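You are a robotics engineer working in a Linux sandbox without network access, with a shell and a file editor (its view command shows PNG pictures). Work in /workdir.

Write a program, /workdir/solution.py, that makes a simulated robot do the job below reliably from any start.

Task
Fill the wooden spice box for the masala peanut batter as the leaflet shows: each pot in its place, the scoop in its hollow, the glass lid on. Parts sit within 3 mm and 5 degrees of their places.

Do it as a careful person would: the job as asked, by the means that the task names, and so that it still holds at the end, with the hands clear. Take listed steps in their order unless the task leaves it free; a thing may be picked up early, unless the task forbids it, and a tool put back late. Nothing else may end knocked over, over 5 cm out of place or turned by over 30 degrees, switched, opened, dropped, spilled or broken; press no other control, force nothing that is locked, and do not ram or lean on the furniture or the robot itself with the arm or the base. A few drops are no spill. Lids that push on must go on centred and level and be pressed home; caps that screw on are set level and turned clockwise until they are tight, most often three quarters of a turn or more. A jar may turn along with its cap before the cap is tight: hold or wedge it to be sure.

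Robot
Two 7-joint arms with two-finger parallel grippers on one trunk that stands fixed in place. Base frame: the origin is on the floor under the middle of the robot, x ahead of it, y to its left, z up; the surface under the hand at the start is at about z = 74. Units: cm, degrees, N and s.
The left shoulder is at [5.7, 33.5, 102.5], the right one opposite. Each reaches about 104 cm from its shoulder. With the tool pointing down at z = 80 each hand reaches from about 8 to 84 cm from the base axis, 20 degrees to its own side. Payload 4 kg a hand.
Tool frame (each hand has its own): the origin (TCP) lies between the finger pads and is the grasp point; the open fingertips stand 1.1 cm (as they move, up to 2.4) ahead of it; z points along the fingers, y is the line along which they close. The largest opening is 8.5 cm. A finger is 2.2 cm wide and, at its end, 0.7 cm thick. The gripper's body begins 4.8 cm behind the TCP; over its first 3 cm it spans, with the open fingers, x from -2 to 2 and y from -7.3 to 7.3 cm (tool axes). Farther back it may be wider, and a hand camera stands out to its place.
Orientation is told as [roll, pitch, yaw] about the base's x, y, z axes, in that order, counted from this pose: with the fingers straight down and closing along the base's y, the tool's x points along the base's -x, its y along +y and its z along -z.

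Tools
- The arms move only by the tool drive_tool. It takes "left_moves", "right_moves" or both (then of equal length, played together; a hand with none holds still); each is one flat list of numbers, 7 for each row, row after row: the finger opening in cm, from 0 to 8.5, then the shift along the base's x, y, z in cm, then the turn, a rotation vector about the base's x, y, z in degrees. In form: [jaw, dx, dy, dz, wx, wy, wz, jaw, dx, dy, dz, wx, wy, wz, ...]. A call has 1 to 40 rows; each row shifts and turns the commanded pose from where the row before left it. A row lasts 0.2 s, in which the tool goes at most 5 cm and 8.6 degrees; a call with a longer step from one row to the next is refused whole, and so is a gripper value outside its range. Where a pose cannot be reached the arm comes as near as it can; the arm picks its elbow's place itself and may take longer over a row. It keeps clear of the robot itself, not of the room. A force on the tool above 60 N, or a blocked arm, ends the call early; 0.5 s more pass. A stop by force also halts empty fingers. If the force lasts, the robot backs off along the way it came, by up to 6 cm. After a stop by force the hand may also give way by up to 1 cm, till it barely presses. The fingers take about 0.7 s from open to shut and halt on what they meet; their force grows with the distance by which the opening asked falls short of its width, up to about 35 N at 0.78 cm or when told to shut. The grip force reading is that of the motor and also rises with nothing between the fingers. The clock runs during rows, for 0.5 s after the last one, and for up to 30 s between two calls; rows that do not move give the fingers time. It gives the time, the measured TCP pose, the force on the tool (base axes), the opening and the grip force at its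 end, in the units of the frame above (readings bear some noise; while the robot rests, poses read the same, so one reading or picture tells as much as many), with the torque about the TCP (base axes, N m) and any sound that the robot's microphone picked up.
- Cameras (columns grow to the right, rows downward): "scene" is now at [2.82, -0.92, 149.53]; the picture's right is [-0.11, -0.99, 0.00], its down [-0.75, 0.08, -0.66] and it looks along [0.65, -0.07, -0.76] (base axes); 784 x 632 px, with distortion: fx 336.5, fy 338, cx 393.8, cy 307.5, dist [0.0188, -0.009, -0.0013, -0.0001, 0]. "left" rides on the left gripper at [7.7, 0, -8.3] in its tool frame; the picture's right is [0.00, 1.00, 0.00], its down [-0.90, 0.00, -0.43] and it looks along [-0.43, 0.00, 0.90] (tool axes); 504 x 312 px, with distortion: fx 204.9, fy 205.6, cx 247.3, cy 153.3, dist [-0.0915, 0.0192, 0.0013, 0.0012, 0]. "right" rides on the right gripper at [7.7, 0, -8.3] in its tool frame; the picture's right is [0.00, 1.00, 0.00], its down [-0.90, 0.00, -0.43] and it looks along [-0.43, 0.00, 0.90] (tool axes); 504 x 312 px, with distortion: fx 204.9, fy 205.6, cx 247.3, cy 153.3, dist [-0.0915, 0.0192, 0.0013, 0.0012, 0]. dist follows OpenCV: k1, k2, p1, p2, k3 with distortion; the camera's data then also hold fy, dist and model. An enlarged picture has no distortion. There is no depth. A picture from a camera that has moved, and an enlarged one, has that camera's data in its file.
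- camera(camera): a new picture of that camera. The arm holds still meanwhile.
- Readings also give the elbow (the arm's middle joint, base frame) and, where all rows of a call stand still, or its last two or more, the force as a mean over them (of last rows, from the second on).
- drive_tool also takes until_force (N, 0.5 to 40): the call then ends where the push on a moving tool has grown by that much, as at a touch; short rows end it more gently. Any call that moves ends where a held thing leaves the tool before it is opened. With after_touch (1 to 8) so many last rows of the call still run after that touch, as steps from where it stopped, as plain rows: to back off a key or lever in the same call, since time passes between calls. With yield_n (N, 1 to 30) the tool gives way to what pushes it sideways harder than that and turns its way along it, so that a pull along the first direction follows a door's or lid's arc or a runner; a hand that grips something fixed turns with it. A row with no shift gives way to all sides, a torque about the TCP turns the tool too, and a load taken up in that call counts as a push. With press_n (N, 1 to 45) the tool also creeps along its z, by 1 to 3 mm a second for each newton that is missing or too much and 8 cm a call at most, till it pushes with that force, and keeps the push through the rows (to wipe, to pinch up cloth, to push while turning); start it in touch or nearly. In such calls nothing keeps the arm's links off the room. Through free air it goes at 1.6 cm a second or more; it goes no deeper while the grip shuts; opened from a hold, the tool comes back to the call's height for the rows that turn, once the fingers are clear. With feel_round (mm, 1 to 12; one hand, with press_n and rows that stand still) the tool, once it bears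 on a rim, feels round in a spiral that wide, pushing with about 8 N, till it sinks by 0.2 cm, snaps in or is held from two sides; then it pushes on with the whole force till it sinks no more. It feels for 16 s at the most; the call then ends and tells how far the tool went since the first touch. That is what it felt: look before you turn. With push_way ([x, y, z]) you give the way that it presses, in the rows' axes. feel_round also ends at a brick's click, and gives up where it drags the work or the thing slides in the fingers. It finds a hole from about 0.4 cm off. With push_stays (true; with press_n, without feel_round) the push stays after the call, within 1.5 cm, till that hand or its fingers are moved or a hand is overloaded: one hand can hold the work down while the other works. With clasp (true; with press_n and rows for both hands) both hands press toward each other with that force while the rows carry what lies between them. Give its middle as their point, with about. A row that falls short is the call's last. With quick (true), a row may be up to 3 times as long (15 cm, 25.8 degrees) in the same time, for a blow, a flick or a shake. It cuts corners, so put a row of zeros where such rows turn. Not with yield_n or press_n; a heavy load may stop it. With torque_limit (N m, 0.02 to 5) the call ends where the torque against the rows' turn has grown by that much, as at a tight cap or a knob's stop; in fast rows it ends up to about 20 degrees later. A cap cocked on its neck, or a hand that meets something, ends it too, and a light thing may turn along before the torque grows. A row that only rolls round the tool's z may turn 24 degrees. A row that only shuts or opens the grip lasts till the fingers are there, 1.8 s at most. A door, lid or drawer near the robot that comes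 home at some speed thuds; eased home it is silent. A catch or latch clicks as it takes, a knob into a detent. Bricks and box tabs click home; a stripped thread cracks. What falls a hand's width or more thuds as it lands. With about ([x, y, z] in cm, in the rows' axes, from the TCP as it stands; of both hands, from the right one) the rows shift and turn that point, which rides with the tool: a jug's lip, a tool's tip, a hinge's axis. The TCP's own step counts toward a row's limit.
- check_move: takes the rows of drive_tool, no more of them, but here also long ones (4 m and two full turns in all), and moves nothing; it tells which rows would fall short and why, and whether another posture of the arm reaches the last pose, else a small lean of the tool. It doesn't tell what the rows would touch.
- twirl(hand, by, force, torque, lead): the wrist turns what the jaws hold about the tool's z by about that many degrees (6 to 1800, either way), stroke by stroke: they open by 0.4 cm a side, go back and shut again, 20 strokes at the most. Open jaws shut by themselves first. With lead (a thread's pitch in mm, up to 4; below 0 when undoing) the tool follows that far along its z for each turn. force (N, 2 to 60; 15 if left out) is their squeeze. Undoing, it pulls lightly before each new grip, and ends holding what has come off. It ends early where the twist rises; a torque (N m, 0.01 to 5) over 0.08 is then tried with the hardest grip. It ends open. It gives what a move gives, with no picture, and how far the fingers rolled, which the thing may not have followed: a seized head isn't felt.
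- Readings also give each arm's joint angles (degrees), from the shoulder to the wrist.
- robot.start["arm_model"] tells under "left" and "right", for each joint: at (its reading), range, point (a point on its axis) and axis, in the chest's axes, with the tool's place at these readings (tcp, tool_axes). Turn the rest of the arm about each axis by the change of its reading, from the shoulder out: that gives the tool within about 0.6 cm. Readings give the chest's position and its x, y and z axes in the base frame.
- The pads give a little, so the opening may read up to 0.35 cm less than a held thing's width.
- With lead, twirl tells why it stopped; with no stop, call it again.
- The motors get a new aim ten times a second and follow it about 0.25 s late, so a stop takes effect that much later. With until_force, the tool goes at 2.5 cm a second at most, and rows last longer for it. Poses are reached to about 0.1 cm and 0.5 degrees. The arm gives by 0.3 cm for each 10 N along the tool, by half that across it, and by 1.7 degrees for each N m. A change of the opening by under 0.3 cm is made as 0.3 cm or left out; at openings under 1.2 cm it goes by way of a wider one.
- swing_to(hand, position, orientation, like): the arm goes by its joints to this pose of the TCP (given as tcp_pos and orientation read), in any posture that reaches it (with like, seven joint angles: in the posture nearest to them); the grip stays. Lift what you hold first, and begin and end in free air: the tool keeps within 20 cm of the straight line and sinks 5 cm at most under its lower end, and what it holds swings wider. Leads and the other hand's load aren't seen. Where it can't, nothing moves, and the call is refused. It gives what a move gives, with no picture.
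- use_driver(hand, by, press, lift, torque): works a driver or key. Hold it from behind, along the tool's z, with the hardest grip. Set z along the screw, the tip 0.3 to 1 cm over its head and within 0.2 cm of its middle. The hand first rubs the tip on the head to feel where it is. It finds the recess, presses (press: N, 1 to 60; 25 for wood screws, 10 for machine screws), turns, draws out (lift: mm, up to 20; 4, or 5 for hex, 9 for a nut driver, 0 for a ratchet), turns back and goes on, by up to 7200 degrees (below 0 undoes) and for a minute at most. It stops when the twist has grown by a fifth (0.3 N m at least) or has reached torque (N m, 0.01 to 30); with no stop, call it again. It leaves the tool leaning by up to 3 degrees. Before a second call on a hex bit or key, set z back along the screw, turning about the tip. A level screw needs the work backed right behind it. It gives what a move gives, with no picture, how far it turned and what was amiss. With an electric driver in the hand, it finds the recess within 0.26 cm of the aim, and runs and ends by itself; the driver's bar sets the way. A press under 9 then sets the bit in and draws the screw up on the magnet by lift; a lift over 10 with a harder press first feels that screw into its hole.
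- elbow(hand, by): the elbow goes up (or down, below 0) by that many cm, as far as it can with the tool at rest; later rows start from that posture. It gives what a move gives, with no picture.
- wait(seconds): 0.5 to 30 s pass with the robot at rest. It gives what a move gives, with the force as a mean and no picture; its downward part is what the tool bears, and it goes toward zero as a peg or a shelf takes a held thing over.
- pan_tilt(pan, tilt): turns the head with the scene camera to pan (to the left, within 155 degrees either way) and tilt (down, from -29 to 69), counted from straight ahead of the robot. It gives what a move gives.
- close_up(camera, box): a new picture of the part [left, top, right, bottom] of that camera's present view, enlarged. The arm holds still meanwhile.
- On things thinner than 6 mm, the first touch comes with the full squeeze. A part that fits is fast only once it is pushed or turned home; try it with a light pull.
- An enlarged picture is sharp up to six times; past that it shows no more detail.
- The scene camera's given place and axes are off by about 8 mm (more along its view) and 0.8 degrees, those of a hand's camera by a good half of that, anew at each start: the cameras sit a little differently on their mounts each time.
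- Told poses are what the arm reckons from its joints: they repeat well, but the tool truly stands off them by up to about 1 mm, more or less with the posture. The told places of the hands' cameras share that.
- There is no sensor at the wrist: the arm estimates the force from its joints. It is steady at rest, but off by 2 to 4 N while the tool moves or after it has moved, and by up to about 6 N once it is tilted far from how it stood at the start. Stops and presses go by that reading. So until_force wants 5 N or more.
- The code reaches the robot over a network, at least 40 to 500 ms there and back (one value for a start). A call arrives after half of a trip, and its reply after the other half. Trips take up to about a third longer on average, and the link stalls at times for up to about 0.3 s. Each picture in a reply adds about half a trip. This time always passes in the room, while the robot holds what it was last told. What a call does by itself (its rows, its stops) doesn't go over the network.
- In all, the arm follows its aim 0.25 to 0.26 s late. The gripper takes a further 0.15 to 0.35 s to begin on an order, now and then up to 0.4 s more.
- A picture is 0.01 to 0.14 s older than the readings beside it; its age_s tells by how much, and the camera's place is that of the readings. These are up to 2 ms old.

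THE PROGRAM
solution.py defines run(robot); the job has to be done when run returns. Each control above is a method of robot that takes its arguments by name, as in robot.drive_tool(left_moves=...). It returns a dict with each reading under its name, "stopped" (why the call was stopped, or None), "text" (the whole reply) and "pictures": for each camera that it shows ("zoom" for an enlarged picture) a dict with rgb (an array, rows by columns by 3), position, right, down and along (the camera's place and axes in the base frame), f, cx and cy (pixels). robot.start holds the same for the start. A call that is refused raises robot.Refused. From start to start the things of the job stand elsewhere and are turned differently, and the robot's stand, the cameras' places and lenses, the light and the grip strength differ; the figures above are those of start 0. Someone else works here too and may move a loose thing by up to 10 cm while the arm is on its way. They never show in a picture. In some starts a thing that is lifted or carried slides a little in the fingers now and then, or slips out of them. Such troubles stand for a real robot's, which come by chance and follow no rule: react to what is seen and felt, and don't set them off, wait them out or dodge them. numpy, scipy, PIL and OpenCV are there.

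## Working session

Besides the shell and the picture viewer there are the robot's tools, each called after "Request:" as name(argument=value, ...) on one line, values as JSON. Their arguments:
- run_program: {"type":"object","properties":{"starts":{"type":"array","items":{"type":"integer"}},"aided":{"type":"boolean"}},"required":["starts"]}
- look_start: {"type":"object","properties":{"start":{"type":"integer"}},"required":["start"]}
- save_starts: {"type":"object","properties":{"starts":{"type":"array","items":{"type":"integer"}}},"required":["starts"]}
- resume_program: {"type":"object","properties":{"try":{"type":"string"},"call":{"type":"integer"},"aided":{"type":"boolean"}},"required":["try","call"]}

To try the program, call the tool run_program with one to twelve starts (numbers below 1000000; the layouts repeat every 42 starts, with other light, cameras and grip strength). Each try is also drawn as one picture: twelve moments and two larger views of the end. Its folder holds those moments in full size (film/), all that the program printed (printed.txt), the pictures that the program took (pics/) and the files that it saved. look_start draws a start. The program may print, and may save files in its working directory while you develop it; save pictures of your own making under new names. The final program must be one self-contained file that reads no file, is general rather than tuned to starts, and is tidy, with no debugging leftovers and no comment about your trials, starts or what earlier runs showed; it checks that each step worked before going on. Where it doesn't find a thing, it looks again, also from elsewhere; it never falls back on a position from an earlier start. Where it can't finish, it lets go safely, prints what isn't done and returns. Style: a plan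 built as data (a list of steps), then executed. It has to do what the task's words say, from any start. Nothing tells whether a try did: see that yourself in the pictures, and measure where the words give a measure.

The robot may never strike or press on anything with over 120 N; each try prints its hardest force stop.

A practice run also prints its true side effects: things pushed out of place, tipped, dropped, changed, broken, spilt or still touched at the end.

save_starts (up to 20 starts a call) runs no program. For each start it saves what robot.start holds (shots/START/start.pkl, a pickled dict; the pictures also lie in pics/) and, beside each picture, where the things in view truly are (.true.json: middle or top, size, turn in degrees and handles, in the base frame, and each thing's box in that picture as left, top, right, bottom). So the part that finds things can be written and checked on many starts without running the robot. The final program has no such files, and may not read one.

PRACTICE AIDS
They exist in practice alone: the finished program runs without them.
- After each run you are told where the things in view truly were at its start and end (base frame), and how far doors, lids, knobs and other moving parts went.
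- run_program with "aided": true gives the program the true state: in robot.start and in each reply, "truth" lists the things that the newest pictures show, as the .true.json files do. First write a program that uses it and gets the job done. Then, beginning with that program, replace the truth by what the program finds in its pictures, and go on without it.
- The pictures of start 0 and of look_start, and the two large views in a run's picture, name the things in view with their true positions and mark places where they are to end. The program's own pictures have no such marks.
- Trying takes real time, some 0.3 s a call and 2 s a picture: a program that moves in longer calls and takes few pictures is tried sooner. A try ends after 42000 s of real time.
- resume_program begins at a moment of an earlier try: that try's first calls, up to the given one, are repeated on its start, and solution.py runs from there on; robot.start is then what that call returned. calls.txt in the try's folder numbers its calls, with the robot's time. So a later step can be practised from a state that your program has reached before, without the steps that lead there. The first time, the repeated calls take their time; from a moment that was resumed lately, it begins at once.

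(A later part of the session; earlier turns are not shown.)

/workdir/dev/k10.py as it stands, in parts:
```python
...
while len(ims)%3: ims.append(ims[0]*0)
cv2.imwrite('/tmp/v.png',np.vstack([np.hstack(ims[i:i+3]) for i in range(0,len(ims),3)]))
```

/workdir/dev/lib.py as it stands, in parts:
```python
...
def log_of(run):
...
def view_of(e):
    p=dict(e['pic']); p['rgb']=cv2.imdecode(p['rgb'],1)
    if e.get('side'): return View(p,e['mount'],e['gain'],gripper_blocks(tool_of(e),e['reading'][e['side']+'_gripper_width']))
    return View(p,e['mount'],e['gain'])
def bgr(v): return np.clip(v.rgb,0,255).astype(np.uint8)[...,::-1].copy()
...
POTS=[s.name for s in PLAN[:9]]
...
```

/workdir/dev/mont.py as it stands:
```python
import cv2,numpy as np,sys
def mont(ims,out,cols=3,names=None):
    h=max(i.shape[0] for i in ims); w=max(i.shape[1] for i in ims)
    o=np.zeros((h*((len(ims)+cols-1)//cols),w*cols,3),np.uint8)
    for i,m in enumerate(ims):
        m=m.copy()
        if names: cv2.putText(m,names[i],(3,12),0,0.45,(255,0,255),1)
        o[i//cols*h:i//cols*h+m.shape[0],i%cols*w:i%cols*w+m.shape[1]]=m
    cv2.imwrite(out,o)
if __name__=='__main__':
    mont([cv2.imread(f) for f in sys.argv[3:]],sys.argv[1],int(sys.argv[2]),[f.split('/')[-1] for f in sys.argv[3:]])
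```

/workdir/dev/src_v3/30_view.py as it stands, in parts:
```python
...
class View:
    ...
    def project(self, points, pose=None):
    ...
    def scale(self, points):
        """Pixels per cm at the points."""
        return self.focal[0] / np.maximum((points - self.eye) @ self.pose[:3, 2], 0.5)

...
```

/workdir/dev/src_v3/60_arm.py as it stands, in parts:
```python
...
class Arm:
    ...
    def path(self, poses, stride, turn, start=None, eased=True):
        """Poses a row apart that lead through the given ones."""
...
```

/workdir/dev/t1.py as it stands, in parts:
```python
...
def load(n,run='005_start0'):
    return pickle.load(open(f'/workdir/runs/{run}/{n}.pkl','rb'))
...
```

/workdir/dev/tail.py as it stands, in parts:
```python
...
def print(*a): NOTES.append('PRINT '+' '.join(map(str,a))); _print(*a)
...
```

Request:
run_program(starts=[46,49,50,51], aided=true)

```text
start 46: the program ran to its end; ended at 1607 s after 1024 calls; force stops 0; side effects: none; picture: runs/014_start46/film.png
truly, at the start (base frame, cm): wooden spice box middle [73.2, -6.3, 75.6], turned -89.0 degrees; red chilli pot middle [80.7, 11.7, 77.3], turned 120.0 degrees; white salt pot middle [64.6, 28.9, 77.3], turned 122.0 degrees; green mint pot middle [57.7, -27.6, 77.3], turned -89.0 degrees; blue cumin pot middle [63.7, 14.3, 77.3], turned -136.0 degrees; yellow turmeric pot middle [66.4, -59.4, 76.5], turned -83.0 degrees; black pepper pot middle [55.9, 0.0, 76.5], turned -3.0 degrees; pink rock salt pot middle [59.2, -35.0, 77.3], turned -15.0 degrees; purple carom pot middle [56.3, -13.1, 76.5], turned 174.0 degrees; orange chaat pot middle [72.7, 21.0, 77.3], turned -92.0 degrees; wooden scoop middle [72.3, 39.9, 74.8], turned 47.0 degrees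; glass lid middle [74.1, -36.0, 78.0], turned 0.0 degrees; lid tray middle [69.7, -36.0, 74.7], turned -90.0 degrees; spice tray middle [69.7, 21.0, 74.7], turned -90.0 degrees
truly, at the end (base frame, cm): wooden spice box middle [73.3, -6.3, 75.6], turned -89.0 degrees; red chilli pot middle [80.8, 11.9, 77.2], turned -46.0 degrees; white salt pot middle [81.9, -6.2, 77.1], turned 90.0 degrees; green mint pot middle [81.9, -12.9, 78.1], turned -179.0 degrees; blue cumin pot middle [75.1, 0.4, 77.1], turned -179.0 degrees; yellow turmeric pot middle [75.2, -6.3, 77.1], turned -179.0 degrees; black pepper pot middle [75.2, -13.1, 77.1], turned 1.0 degrees; pink rock salt pot middle [54.3, 0.1, 76.4], turned 87.0 degrees; purple carom pot middle [55.1, -10.7, 76.4], turned -173.0 degrees; orange chaat pot middle [58.7, -35.7, 77.2], turned 75.0 degrees; wooden scoop middle [63.8, -6.3, 77.4], turned -89.0 degrees; glass lid middle [74.2, -36.1, 78.0], turned -179.0 degrees; lid tray middle [69.7, -36.0, 74.7], turned -90.0 degrees
red: CHAOS row 3
   examine red true [88.3, 13.7, 76.4] 73.0 tilt 90 | got ([88.5, 14.3, 76.2], 5, 14)
red: it has turned in the fingers
red: it does not go home
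red: it does not go home
white: CHAOS row 12
   examine white true [82.4, -6.3, 79.1] 69.0 tilt 54 | got ([82.4, -6.3, 79.1], 69, 54)
green: CHAOS row 13
   examine green true [82.0, -13.0, 78.1] -179.0 tilt 44 | got ([82.0, -13.0, 78.0], 1, 43)
   examine green true [82.0, -13.0, 78.1] -179.0 tilt 44 | got ([82.0, -12.9, 78.0], 1, 43)
green: neither arm can bring it to its place
   examine green true [82.0, -13.0, 78.1] -179.0 tilt 44 | got ([82.0, -13.0, 78.0], 2, 43)
green: neither arm can bring it to its place
   examine green true [82.0, -13.0, 78.1] -179.0 tilt 44 | got ([82.0, -13.0, 78.0], 1, 43)
green: neither arm can bring it to its place
blue: CHAOS row 8
   examine blue true [74.8, 1.1, 78.6] -179.0 tilt 21 | got ([74.8, 1.2, 78.6], 1, 20)
yellow: CHAOS row 1
   examine yellow true [65.7, -55.6, 76.5] -101.0 tilt 0 | got ([65.7, -55.7, 76.5], 78, 4)
black: CHAOS row 1
   examine black true [62.8, -4.7, 79.7] -3.0 tilt 0 | got ([62.8, -4.6, 79.6], -2, 0)
pink: CHAOS row 5
   examine pink true [56.4, -16.8, 76.4] 107.0 tilt 90 | got ([56.5, -16.7, 76.5], 17, 0)
pink: it has turned in the fingers
pink: it has turned in the fingers
pink: it has turned in the fingers
purple: CHAOS row 2
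   examine purple true [56.0, -10.1, 76.4] -147.0 tilt 90 | got ([56.0, -10.0, 76.5], 32, 0)
purple: it has turned in the fingers
purple: it does not go home
purple: it has turned in the fingers
orange: CHAOS row 3
   examine orange true [76.4, 15.9, 77.2] -47.0 tilt 90 | got ([76.3, 16.1, 77.2], 44, 0)
orange: it does not go home
orange: it does not go home
orange: it does not go home
scoop: CHAOS row 14
   examine scoop true [69.2, 8.7, 76.0] -24.0 tilt 173 | got ([69.2, 8.8, 75.9], -23, 10)
scoop: it does not look seated
lid: CHAOS row 3
   examine lid true [70.8, -28.9, 80.4] 34.0 tilt 13 | got ([70.8, -28.8, 80.3], -56, 13)
lid: it can't be made out in the fingers
lid: it can't be made out in the fingers
lid: it can't be made out in the fingers
bad ['red', 'green', 'pink', 'purple', 'orange', 'lid']
calls 1024 clock 1606.8 cpu 187 feels 126 aligns 52

start 49: the program ran to its end; ended at 1391 s after 832 calls; force stops 0; side effects: none; picture: runs/014_start49/film.png
truly, at the start (base frame, cm): wooden spice box middle [73.2, -7.7, 75.6], turned -94.0 degrees; red chilli pot middle [57.7, 27.3, 77.3], turned -94.0 degrees; white salt pot middle [65.1, 13.2, 77.3], turned -44.0 degrees; green mint pot middle [59.2, -34.4, 77.3], turned -102.0 degrees; blue cumin pot middle [80.0, 23.2, 77.3], turned -99.0 degrees; yellow turmeric pot middle [61.3, -55.3, 76.5], turned 40.0 degrees; black pepper pot middle [70.6, 27.4, 77.3], turned 123.0 degrees; pink rock salt pot middle [58.4, -43.8, 77.3], turned -33.0 degrees; purple carom pot middle [82.1, 11.2, 77.3], turned -91.0 degrees; orange chaat pot middle [73.2, 19.7, 77.3], turned -93.0 degrees; wooden scoop middle [51.3, 13.5, 74.8], turned -103.0 degrees; glass lid middle [74.1, -36.0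, 78.0], turned 0.0 degrees; lid tray middle [69.7, -36.0, 74.7], turned -90.0 degrees; spice tray middle [70.2, 19.7, 74.7], turned -91.0 degrees
truly, at the end (base frame, cm): wooden spice box middle [73.2, -7.7, 75.6], turned -94.0 degrees; red chilli pot middle [57.7, 27.5, 77.2], turned 177.0 degrees; white salt pot middle [81.8, -8.4, 77.1], turned -94.0 degrees; green mint pot middle [81.3, -15.2, 77.1], turned -95.0 degrees; blue cumin pot middle [79.1, 23.1, 77.2], turned -100.0 degrees; yellow turmeric pot middle [75.0, -7.9, 77.1], turned -4.0 degrees; black pepper pot middle [74.6, -14.6, 77.1], turned 86.0 degrees; pink rock salt pot middle [62.3, 15.4, 77.3], turned -133.0 degrees; purple carom pot middle [68.2, -7.4, 77.1], turned -95.0 degrees; orange chaat pot middle [61.2, -55.5, 76.4], turned -50.0 degrees; wooden scoop middle [52.5, -3.8, 75.0], turned -81.0 degrees; glass lid middle [73.2, -8.8, 79.8], turned 85.0 degrees; lid tray middle [69.7, -36.0, 74.7], turned -90.0 degrees
truly, parts that move: red mailer box front wall turns from 90 (shut) to 0 (open) degrees: 0 at the start, 0 to 0 on the way, 0 at the end; red mailer box left front ear turns from 90 (shut) to 0 (open) degrees: -0 at the start, -0 to -0 on the way, -0 at the end; red mailer box right front ear turns from 90 (shut) to 0 (open) degrees: -0 at the start, -0 to -0 on the way, -0 at the end
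red: CHAOS row 5
   examine red true [66.5, 21.5, 77.2] 149.0 tilt 90 | got False
red: the red is not where it seemed to be
   examine red true [66.5, 21.5, 77.2] 149.0 tilt 90 | got ([66.5, 21.6, 77.2], 60, 4)
red: it has turned in the fingers
red: it does not go home
white: CHAOS row 2
   examine white true [70.4, 7.7, 77.7] -46.0 tilt 8 | got ([70.4, 7.3, 78.2], 44, 9)
green: CHAOS row 4
   examine green true [69.2, -27.0, 81.5] -120.0 tilt 1 | got ([69.2, -27.1, 81.6], 60, 0)
blue: CHAOS row 4
   examine blue true [76.2, 12.7, 77.2] -109.0 tilt 90 | got ([76.2, 12.5, 77.2], 69, 0)
blue: it has turned in the fingers
blue: it does not go home
blue: it has turned in the fingers
yellow: CHAOS row 9
   examine yellow true [70.9, -29.3, 81.4] 25.0 tilt 0 | got ([70.9, -29.4, 81.4], 25, 0)
black: CHAOS row 5
   examine black true [71.6, 12.6, 77.3] 94.0 tilt 0 | got ([71.9, 12.6, 77.2], 3, 6)
black: it has turned in the fingers
pink: CHAOS row 4
   examine pink true [55.2, -30.9, 77.8] 177.0 tilt 168 | got ([55.0, -31.0, 77.6], -3, 9)
pink: something is in the way over its place
pink: it does not go home
pink: it is not between the fingers
purple: CHAOS row 2
   examine purple true [78.1, 6.9, 77.8] -100.0 tilt 13 | got ([78.3, 6.6, 77.8], 79, 13)
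orange: CHAOS row 5
   examine orange true [71.1, 10.4, 77.2] -160.0 tilt 90 | got ([71.7, 10.3, 77.0], -1, 11)
orange: it has turned in the fingers
orange: it has turned in the fingers
orange: it has turned in the fingers
scoop: CHAOS row 6
   examine scoop true [52.5, -3.8, 75.0] -81.0 tilt 90 | got False
scoop: the scoop is not where it seemed to be
   examine scoop true [52.5, -3.8, 75.0] -81.0 tilt 90 | got ([52.6, -4.2, 74.8], -82, 75)
scoop: the fingers met something on the way down
scoop: the fingers met something on the way down
lid: CHAOS row 13
   examine lid true [73.2, -8.8, 79.8] 85.0 tilt 4 | got False
lid: the lid is not where it seemed to be
   examine lid true [73.2, -8.8, 79.8] 85.0 tilt 4 | got False
lid: the lid is not where it seemed to be
   examine lid true [73.2, -8.8, 79.8] 85.0 tilt 4 | got False
lid: the lid is not where it seemed to be
bad ['red', 'blue', 'pink', 'orange', 'scoop', 'lid']
calls 832 clock 1391.3 cpu 174 feels 55 aligns 23

start 50: the program ran to its end; ended at 1202 s after 666 calls; force stops 0; side effects: none; picture: runs/014_start50/film.png
truly, at the start (base frame, cm): wooden spice box middle [69.6, -6.9, 75.6], turned -89.0 degrees; red chilli pot middle [64.1, 18.9, 77.3], turned -143.0 degrees; white salt pot middle [79.8, 40.6, 76.5], turned -34.0 degrees; green mint pot middle [58.4, -27.4, 77.3], turned -89.0 degrees; blue cumin pot middle [58.0, 29.7, 77.3], turned -129.0 degrees; yellow turmeric pot middle [67.5, -55.2, 76.5], turned 39.0 degrees; black pepper pot middle [77.8, 10.7, 77.3], turned -76.0 degrees; pink rock salt pot middle [58.5, -35.8, 77.3], turned -88.0 degrees; purple carom pot middle [71.9, 30.0, 77.3], turned 46.0 degrees; orange chaat pot middle [72.7, 21.0, 77.3], turned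 -92.0 degrees; wooden scoop middle [53.4, 0.9, 74.8], turned 100.0 degrees; glass lid middle [74.9, -35.8, 78.0], turned 0.0 degrees; lid tray middle [70.5, -35.8, 74.7], turned -90.0 degrees; spice tray middle [69.7, 21.0, 74.7], turned -90.0 degrees
truly, at the end (base frame, cm): wooden spice box middle [69.7, -6.9, 75.6], turned -89.0 degrees; red chilli pot middle [64.3, 18.9, 77.2], turned -53.0 degrees; white salt pot middle [78.3, -6.9, 77.1], turned 1.0 degrees; green mint pot middle [78.4, -13.6, 77.1], turned 91.0 degrees; blue cumin pot middle [71.3, -0.1, 77.1], turned -89.0 degrees; yellow turmeric pot middle [71.5, -6.9, 77.1], turned 91.0 degrees; black pepper pot middle [58.6, -28.0, 77.2], turned 1.0 degrees; pink rock salt pot middle [64.6, -0.2, 77.1], turned 1.0 degrees; purple carom pot middle [58.4, -38.3, 77.2], turned 2.0 degrees; orange chaat pot middle [64.7, -13.7, 77.1], turned -90.0 degrees; wooden scoop middle [60.1, -7.1, 77.4], turned -89.0 degrees; glass lid middle [69.7, -6.9, 79.2], turned -89.0 degrees; lid tray middle [70.5, -35.8, 74.7], turned -90.0 degrees
red: CHAOS row 6
   examine red true [73.7, 5.2, 78.2] 155.0 tilt 53 | got ([73.9, 5.0, 78.5], -26, 54)
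red: it has turned in the fingers
red: it has turned in the fingers
red: it does not go home
white: CHAOS row 3
   examine white true [79.5, 28.6, 77.3] -46.0 tilt 0 | got ([79.6, 28.5, 77.4], 45, 0)
green: CHAOS row 14
   examine green true [77.9, -13.0, 79.1] -167.0 tilt 45 | got ([77.8, -13.1, 79.3], 14, 44)
blue: CHAOS row 11
   examine blue true [71.3, 0.2, 78.1] -179.0 tilt 38 | got ([71.3, 0.1, 78.2], 1, 38)
yellow: CHAOS row 13
   examine yellow true [70.9, -20.0, 78.2] 7.0 tilt 13 | got ([71.4, -20.3, 77.8], 9, 15)
black: CHAOS row 4
   examine black true [79.1, 1.1, 79.6] -98.0 tilt 90 | got ([78.0, 1.4, 79.4], 82, 0)
black: it has turned in the fingers
black: something is in the way over its place
black: it is not between the fingers
pink: CHAOS row 12
   examine pink true [65.2, -7.2, 79.2] -111.0 tilt 54 | got ([65.4, -7.2, 79.3], 7, 54)
purple: it is not between the fingers
   examine purple true [63.0, 30.8, 77.3] 44.0 tilt 0 | got ([63.0, 30.5, 77.4], 44, 6)
purple: CHAOS row 12
   examine purple true [64.3, -8.9, 79.6] 27.0 tilt 90 | got ([64.5, -9.1, 79.7], 28, 6)
purple: it can't be made out in the fingers
purple: it has turned in the fingers
orange: CHAOS row 11
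   examine orange true [65.6, -11.4, 79.7] -91.0 tilt 0 | got ([65.6, -11.5, 79.7], 0, 0)
scoop: CHAOS row 25
   examine scoop true [59.8, -7.7, 77.7] -90.0 tilt 3 | got ([59.9, -7.8, 77.7], -89, 4)
lid: CHAOS row 6
   examine lid true [74.5, -21.7, 80.9] -50.0 tilt 13 | got ([74.7, -21.7, 80.8], 40, 13)
bad ['red', 'black', 'purple']
calls 666 clock 1202.0 cpu 149 feels 18 aligns 10

start 51: the program ran to its end; ended at 2059 s after 983 calls; force stops 0; side effects: none; picture: runs/014_start51/film.png
truly, at the start (base frame, cm): wooden spice box middle [71.7, -17.5, 75.6], turned -90.0 degrees; red chilli pot middle [53.8, -11.8, 76.5], turned 103.0 degrees; white salt pot middle [62.7, 8.2, 77.3], turned -13.0 degrees; green mint pot middle [50.1, -30.7, 76.5], turned -173.0 degrees; blue cumin pot middle [77.1, 19.9, 77.3], turned 22.0 degrees; yellow turmeric pot middle [58.2, -49.1, 77.3], turned 64.0 degrees; black pepper pot middle [56.8, 21.0, 77.3], turned 97.0 degrees; pink rock salt pot middle [71.7, -68.4, 76.5], turned -155.0 degrees; purple carom pot middle [53.7, -21.9, 76.5], turned -163.0 degrees; orange chaat pot middle [71.1, 10.3, 77.3], turned -99.0 degrees; wooden scoop middle [56.2, 10.2, 75.6], turned -97.0 degrees; glass lid middle [74.1, -46.0, 78.0], turned 0.0 degrees; spice tray middle [68.1, 10.7, 74.7], turned -97.0 degrees; lid tray middle [69.7, -46.0, 74.7], turned -90.0 degrees
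truly, at the end (base frame, cm): wooden spice box middle [71.8, -17.4, 75.6], turned -90.0 degrees; red chilli pot middle [80.4, -10.7, 77.1], turned 89.0 degrees; white salt pot middle [80.2, -24.2, 78.2], turned 0.0 degrees; green mint pot middle [62.2, 8.3, 77.2], turned 167.0 degrees; blue cumin pot middle [54.4, -12.9, 76.4], turned 101.0 degrees; yellow turmeric pot middle [58.2, -48.9, 77.2], turned -134.0 degrees; black pepper pot middle [73.7, -24.3, 77.1], turned 0.0 degrees; pink rock salt pot middle [66.8, -10.7, 77.1], turned -90.0 degrees; purple carom pot middle [66.9, -17.4, 77.1], turned 180.0 degrees; orange chaat pot middle [53.8, -22.0, 76.4], turned -74.0 degrees; wooden scoop middle [62.3, -17.5, 77.4], turned -89.0 degrees; glass lid middle [74.3, -45.7, 78.4], turned 174.0 degrees; lid tray middle [69.7, -46.0, 74.7], turned -90.0 degrees
red one)
   examine white true [73.8, -25.0, 79.2] -39.0 tilt 122 | got ([73.8, -24.9, 79.4], -39, 58)
   examine white true [73.8, -25.0, 79.2] -39.0 tilt 122 | got ([73.7, -24.9, 79.4], 84, 58)
   examine white true [73.8, -25.0, 79.2] -39.0 tilt 122 | got ([73.7, -24.9, 79.4], 84, 58)
   examine white true [73.8, -25.0, 79.2] -39.0 tilt 122 | got ([73.8, -24.9, 79.4], 84, 58)
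   examine white true [73.8, -25.0, 79.2] -39.0 tilt 122 | got ([73.8, -24.9, 79.4], 84, 58)
   examine white true [73.8, -25.0, 79.2] -39.0 tilt 122 | got ([73.7, -24.9, 79.4], 84, 58)
white: no grasp suits it
green: CHAOS row 8
   examine green true [63.1, -30.1, 77.2] -90.0 tilt 90 | got ([63.0, -30.0, 77.1], 89, 21)
green: it can't be made out in the fingers
green: something is in the way over its place
green: something is in the way over its place
blue: CHAOS row 5
   examine blue true [78.0, -0.9, 77.2] 60.0 tilt 90 | got ([78.1, -1.0, 77.3], 60, 8)
blue: it can't be made out in the fingers
blue: the right arm did not get where it was sent (None)
blue: the right arm did not get where it was sent (None)
yellow: CHAOS row 2
   examine yellow true [59.5, -36.3, 77.2] -140.0 tilt 90 | got ([59.4, -36.2, 77.3], 26, 6)
yellow: it has turned in the fingers
yellow: it does not go home
yellow: it has turned in the fingers
black: CHAOS row 0
   examine black true [56.5, 21.0, 77.3] 85.0 tilt 0 | got ([56.5, 21.1, 77.4], 84, 0)
pink: CHAOS row 21
   examine pink true [66.4, -11.1, 79.1] -89.0 tilt 18 | got ([66.3, -11.1, 79.2], -2, 18)
purple: CHAOS row 3
   examine purple true [61.8, -19.2, 79.7] -175.0 tilt 0 | got ([61.8, -19.2, 79.7], 5, 0)
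orange: CHAOS row 9
   examine orange true [66.0, -23.9, 79.2] -54.0 tilt 63 | got ([66.0, -23.9, 79.2], 1, 42)
orange: it does not go home
orange: it does not go home
orange: it has turned in the fingers
scoop: CHAOS row 6
   examine scoop true [56.7, -8.7, 74.8] -68.0 tilt 179 | got ([56.7, -8.7, 75.0], -67, 12)
scoop: it does not look seated
lid: CHAOS row 9
   examine lid true [71.7, -25.9, 80.6] 65.0 tilt 11 | got ([71.7, -25.8, 80.6], -25, 12)
lid: it does not go home
lid: the right arm did not get where it was sent (stopped in row 13 (right hand): the held thing left the tool; the commanded pose is now the measured one)
   examine lid true [71.3, -36.1, 80.5] 37.0 tilt 12 | got ([71.4, -36.0, 80.5], -53, 12)
lid: it does not go home
bad ['white', 'green', 'blue', 'yellow', 'orange', 'lid']
calls 983 clock 2058.4 cpu 214 feels 95 aligns 40
```

```bash
cd /workdir/runs; grep -H -B2 -A1 "held thing left\|slipped" 00[678]*/notes.txt 01[0-4]*/notes.txt | cut -c1-210 | grep -v "fit \|merit" | head -60
```

```text
012_start10/notes.txt-107 drive l 3 set_jaw<take 227.0 [76.62, 18.97, 79.98] [0.1, 44.9, -143.0] w 4.81 27.4 F [1.0, -0.7, 1.0]  
012_start10/notes.txt:108 drive l 7 move<take 229.2 [76.66, 18.99, 87.48] [0.0, 44.9, -143.6] w 3.81 0.1 F [-1.4, -1.0, -1.3] stopped in row 7 (left hand): the held thing left the tool; the comman 
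012_start10/notes.txt:PRINT white: the left arm did not get where it was sent (stopped in row 7 (left hand): the held thing left the tool; the commanded pose is now the measured one)
012_start10/notes.txt-109 drive l 3 set_jaw<let_go 230.8 [76.67, 18.98, 87.53] [0.1, 44.9, -143.5] w 5.51 0.1 F [-0.2, -0.7, -0.5]  
--
012_start45/notes.txt-106 drive l 3 set_jaw<take 197.9 [79.61, 24.09, 80.07] [0.0, 30.1, -146.6] w 4.8 35.2 F [-0.2, 0.8, 0.1]  
012_start45/notes.txt-107 drive l 7 move<take 199.9 [79.69, 24.08, 87.71] [0.0, 30.1, -146.5] w 4.8 35.6 F [0.0, 0.8, -2.4]  
012_start45/notes.txt:108 drive l 14 move<insert 201.9 [76.26, 10.04, 87.64] [0.0, 30.1, -161.9] w 3.84 0.3 F [0.1, 0.9, -0.9] stopped in row 6 (left hand): the held thing left the tool; the comman 
012_start45/notes.txt:PRINT blue: the left arm did not get where it was sent (stopped in row 6 (left hand): the held thing left the tool; the commanded pose is now the measured one)
012_start45/notes.txt-109 drive l 3 set_jaw<let_go 203.4 [76.27, 10.08, 87.64] [0.0, 30.1, -161.9] w 5.52 0.1 F [0.1, 1.1, -1.0]  
--
012_start45/notes.txt-216 drive r 3 set_jaw<take 360.8 [65.52, 5.37, 80.06] [0.1, 14.9, -172.9] w 4.8 36.7 F [1.8, 0.8, 1.6]  
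012_start45/notes.txt-217 drive r 7 move<take 362.7 [65.52, 5.39, 87.61] [0.1, 15.0, -172.4] w 4.8 36.7 F [0.8, -0.3, -2.6]  
012_start45/notes.txt:218 drive r 10 move<insert 364.3 [65.47, -5.79, 87.67] [-0.3, 15.1, -177.6] w 3.81 0.0 F [1.7, -0.3, -1.3] stopped in row 6 (right hand): the held thing left the tool; the comma 
012_start45/notes.txt:PRINT purple: the right arm did not get where it was sent (stopped in row 6 (right hand): the held thing left the tool; the commanded pose is now the measured one)
012_start45/notes.txt-219 drive r 3 set_jaw<let_go 365.9 [65.49, -5.8, 87.67] [-0.3, 15.1, -177.6] w 5.47 0.1 F [1.7, 0.7, -0.6]  
--
012_start48/notes.txt-264 drive l 7 move<take<relay 498.3 [79.01, 16.59, 85.69] [-0.1, 19.9, -173.5] w 1.12 45.0 F [-0.3, -0.2, -0.6]  
012_start48/notes.txt-265 drive l 9 move<set_down<relay 500.8 [63.8, 21.19, 85.69] [-0.1, 20.1, -135.0] w 1.12 44.7 F [0.0, -0.4, 0.7]  
012_start48/notes.txt:266 drive l 19 feel<set_down<relay 502.2 [63.76, 21.19, 83.79] [-0.1, 20.1, -135.1] w 0.0 33.4 F [0.1, -0.7, 1.1] stopped in row 5 (left hand): the held thing left the tool; the comman 
012_start48/notes.txt-267 drive l 3 set_jaw<release<set_down 504.0 [63.79, 21.17, 83.8] [-0.1, 20.1, -135.1] w 1.87 0.1 F [0.3, -0.5, 1.4]  
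--
012_start63/notes.txt-70 drive l 3 set_jaw<take<relay 153.3 [77.5, 30.83, 79.34] [-0.2, 19.9, 152.4] w 4.79 22.3 F [0.7, 1.1, 1.3]  
012_start63/notes.txt-71 drive l 8 move<take<relay 155.7 [77.5, 30.8, 87.64] [-0.2, 19.8, 152.4] w 4.79 22.1 F [1.1, 0.4, 1.0]  
012_start63/notes.txt:72 drive l 13 move<set_down<relay 158.0 [68.76, 11.04, 87.68] [0.3, 20.2, 172.5] w 3.85 0.1 F [0.1, -0.6, -0.6] stopped in row 9 (left hand): the held thing left the tool; the comman 
012_start63/notes.txt:PRINT white: the left arm did not get where it was sent (stopped in row 9 (left hand): the held thing left the tool; the commanded pose is now the measured one)
012_start63/notes.txt-73 drive l 3 set_jaw<let_go 159.8 [68.79, 11.08, 87.67] [0.3, 20.1, 172.5] w 5.51 0.1 F [0.3, 0.4, -0.3]  
--
013_start45/notes.txt-211 drive r 3 set_jaw<take 336.9 [65.47, 5.3, 80.09] [0.0, 15.0, -172.9] w 4.8 36.6 F [-0.2, 1.0, 1.8]  
013_start45/notes.txt-212 drive r 7 move<take 338.9 [65.5, 5.34, 87.59] [0.0, 15.0, -172.9] w 4.8 36.0 F [-0.5, -0.7, -1.2]  
013_start45/notes.txt:213 drive r 10 move<insert 340.4 [65.71, -3.34, 87.67] [0.0, 15.1, -176.5] w 3.81 0.0 F [0.5, -0.1, -0.1] stopped in row 5 (right hand): the held thing left the tool; the comma 
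013_start45/notes.txt:PRINT purple: the right arm did not get where it was sent (stopped in row 5 (right hand): the held thing left the tool; the commanded pose is now the measured one)
013_start45/notes.txt-214 drive r 3 set_jaw<let_go 342.0 [65.69, -3.31, 87.67] [0.0, 15.0, -176.5] w 5.47 0.0 F [0.3, -1.1, 0.8]  
--
014_start51/notes.txt-83 drive r 3 set_jaw<take 205.3 [62.25, 8.34, 80.12] [-0.1, 20.0, 166.9] w 4.8 18.7 F [-1.0, -0.7, 2.7]  
014_start51/notes.txt:84 drive r 7 move<take 207.5 [62.21, 8.35, 87.6] [-0.2, 19.9, 166.8] w 3.79 0.1 F [-1.6, -1.8, 0.3] stopped in row 7 (right hand): the held thing left the tool; the comma 
014_start51/notes.txt:PRINT white: the right arm did not get where it was sent (stopped in row 7 (right hand): the held thing left the tool; the commanded pose is now the measured one)
014_start51/notes.txt-85 drive r 3 set_jaw<let_go 209.4 [62.22, 8.34, 87.63] [-0.1, 19.9, 166.9] w 5.52 0.0 F [-1.1, -1.9, 0.5]  
--
014_start51/notes.txt-121 drive r 3 set_jaw<take 279.0 [77.14, -23.35, 82.66] [-0.2, 20.0, 179.6] w 4.8 19.4 F [-1.8, -0.2, 2.7]  
014_start51/notes.txt:122 drive r 6 move<take 281.4 [77.15, -23.33, 87.64] [-0.2, 20.0, 179.6] w 3.79 0.0 F [-1.4, 0.7, 2.1] stopped in row 6 (right hand): the held thing left the tool; the comma 
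014_start51/notes.txt:PRINT white: the right arm did not get where it was sent (stopped in row 6 (right hand): the held thing left the tool; the commanded pose is now the measured one)
014_start51/notes.txt-123 drive r 3 set_jaw<let_go 283.4 [77.14, -23.33, 87.6] [-0.2, 20.0, 179.6] w 5.47 0.1 F [-1.5, 0.9, 2.1]  
--
014_start51/notes.txt-PRINT lid: it does not go home
014_start51/notes.txt-923 drive r 6 rise<set_down<let_go 1937.3 [71.4, -17.91, 89.47] [-1.7, 18.7, -137.8] w 2.35 20.6 F [0.8, -1.3, -2.8]  
014_start51/notes.txt:924 drive r 16 move<set_down<let_go 1940.8 [73.51, -40.8, 89.55] [-1.2, 18.7, 147.3] w 1.37 0.0 F [-3.8, -1.0, 0.9] stopped in row 13 (right hand): the held thing left the tool; the comm 
014_start51/notes.txt:PRINT lid: the right arm did not get where it was sent (stopped in row 13 (right hand): the held thing left the tool; the commanded pose is now the measured one)
014_start51/notes.txt-925 drive r 3 set_jaw<let_go 1942.7 [73.51, -40.79, 89.56] [-1.1, 18.8, 147.4] w 3.17 0.1 F [-2.1, -0.4, 1.2]  
```

```bash
cd /workdir/dev; cat > d2.py <<'E'
from lib import *
import os
D=[]
for run in sorted(r for r in os.listdir('/workdir/runs') if r[:3]>='013' and os.path.exists(f'/workdir/runs/{r}/log.pkl')):
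    L=log_of(run); i=0
    while i<len(L):
        e=L[i]
        if e['tag'].startswith('examine') and all(x['tag'].startswith('examine') for x in L[i:i+4]) and e['truth']:
            t=L[i+3]['truth'].get(e['name']); key=(run,e['name'],tuple(t['centre']))
            if not any(d['key']==key for d in D): D.append(dict(key=key,run=run,i=i,name=e['name'],es=L[i:i+4],t=t,nxt=L[i+4:i+9]))
            i+=4
        else: i+=1
pickle.dump(D,open('F.pkl','wb')); print(len(D)); print(D[0]['t'])
for k,d in enumerate(D): print(k,d['run'],d['i'],d['name'],d['t']['centre'],d['t']['yaw'],d['t']['tilt'])
E
python d2.py
cat > v6.py <<'E'
from lib import *
D=pickle.load(open('F.pkl','rb')); rows=[]
for k in map(int,sys.argv[1:]):
    d=D[k]; row=[]
    for e in d['es']:
        v=view_of(e); c=v.project(np.array(d['t']['centre'])); s=v.scale(np.array(d['t']['centre']))*(5 if d['name'] in POTS else 8 if d['name']=='scoop' else 20)
        M=np.array([[s/90,0,c[0]-s],[0,s/90,c[1]-s]]); im=cv2.warpAffine(bgr(v),M,(180,180),flags=cv2.WARP_INVERSE_MAP|cv2.INTER_CUBIC); row.append(im)
    cv2.putText(row[0],f"{k} {d['t']['tilt']}",(3,14),0,.5,(0,255,255),1); rows.append(np.hstack(row))
if len(rows)%2: rows.append(rows[0]*0)
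cv2.imwrite('/tmp/v.png',np.vstack([np.hstack(rows[i:i+2]) for i in range(0,len(rows),2)]))
E
```

```text
50
{'name': 'purple carom pot', 'centre': [65.6, 2.8, 77.7], 'size': [4.8, 4.8, 5.0], 'yaw': 92.0, 'tilt': 12, 'foot_top_z': [74.8, 80.7]}
0 013_start45 73 purple [65.6, 2.8, 77.7] 92.0 12
1 013_start48 82 scoop [79.3, 16.5, 75.6] -174.0 0
2 014_start46 21 red [88.3, 13.7, 76.4] 73.0 90
3 014_start46 63 white [82.4, -6.3, 79.1] 69.0 54
4 014_start46 76 green [82.0, -13.0, 78.1] -179.0 44
5 014_start46 109 blue [74.8, 1.1, 78.6] -179.0 21
6 014_start46 122 yellow [65.7, -55.6, 76.5] -101.0 0
7 014_start46 135 black [62.8, -4.7, 79.7] -3.0 0
8 014_start46 150 pink [56.4, -16.8, 76.4] 107.0 90
9 014_start46 172 purple [56.0, -10.1, 76.4] -147.0 90
10 014_start46 204 orange [76.4, 15.9, 77.2] -47.0 90
11 014_start46 252 scoop [69.2, 8.7, 76.0] -24.0 173
12 014_start46 272 lid [70.8, -28.9, 80.4] 34.0 13
13 014_start49 21 red [66.5, 21.5, 77.2] 149.0 90
14 014_start49 54 white [70.4, 7.7, 77.7] -46.0 8
15 014_start49 67 green [69.2, -27.0, 81.5] -120.0 1
16 014_start49 80 blue [76.2, 12.7, 77.2] -109.0 90
17 014_start49 112 yellow [70.9, -29.3, 81.4] 25.0 0
18 014_start49 125 black [71.6, 12.6, 77.3] 94.0 0
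19 014_start49 144 pink [55.2, -30.9, 77.8] 177.0 168
20 014_start49 170 purple [78.1, 6.9, 77.8] -100.0 13
21 014_start49 183 orange [71.1, 10.4, 77.2] -160.0 90
22 014_start49 213 scoop [52.5, -3.8, 75.0] -81.0 90
23 014_start49 230 lid [73.2, -8.8, 79.8] 85.0 4
24 014_start50 21 red [73.7, 5.2, 78.2] 155.0 53
25 014_start50 51 white [79.5, 28.6, 77.3] -46.0 0
26 014_start50 64 green [77.9, -13.0, 79.1] -167.0 45
27 014_start50 77 blue [71.3, 0.2, 78.1] -179.0 38
28 014_start50 92 yellow [70.9, -20.0, 78.2] 7.0 13
29 014_start50 105 black [79.1, 1.1, 79.6] -98.0 90
30 014_start50 122 pink [65.2, -7.2, 79.2] -111.0 54
31 014_start50 136 purple [63.0, 30.8, 77.3] 44.0 0
32 014_start50 142 purple [64.3, -8.9, 79.6] 27.0 90
33 014_start50 160 orange [65.6, -11.4, 79.7] -91.0 0
34 014_start50 173 scoop [59.8, -7.7, 77.7] -90.0 3
35 014_start50 186 lid [74.5, -21.7, 80.9] -50.0 13
36 014_start51 21 red [66.8, -10.5, 79.4] 72.0 36
37 014_start51 34 white [63.5, 7.8, 77.3] -2.0 0
38 014_start51 40 white [77.6, -23.5, 79.7] 0.0 180
39 014_start51 46 white [73.8, -25.0, 79.2] -39.0 122
40 014_start51 77 green [63.1, -30.1, 77.2] -90.0 90
41 014_start51 95 blue [78.0, -0.9, 77.2] 60.0 90
42 014_start51 127 yellow [59.5, -36.3, 77.2] -140.0 90
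43 014_start51 159 black [56.5, 21.0, 77.3] 85.0 0
44 014_start51 172 pink [66.4, -11.1, 79.1] -89.0 18
45 014_start51 185 purple [61.8, -19.2, 79.7] -175.0 0
46 014_start51 198 orange [66.0, -23.9, 79.2] -54.0 63
47 014_start51 240 scoop [56.7, -8.7, 74.8] -68.0 179
48 014_start51 260 lid [71.7, -25.9, 80.6] 65.0 11
49 014_start51 272 lid [71.3, -36.1, 80.5] 37.0 12
```

```bash
cd /workdir/dev; python v6.py 2 3 4 8 9 10 13 16 19 21 29 32 38 39 40 42; cp /tmp/v.png /tmp/v1.png; python v6.py 11 22 47 34 12 23 35 48 49 1
```

```text
(no output)
```

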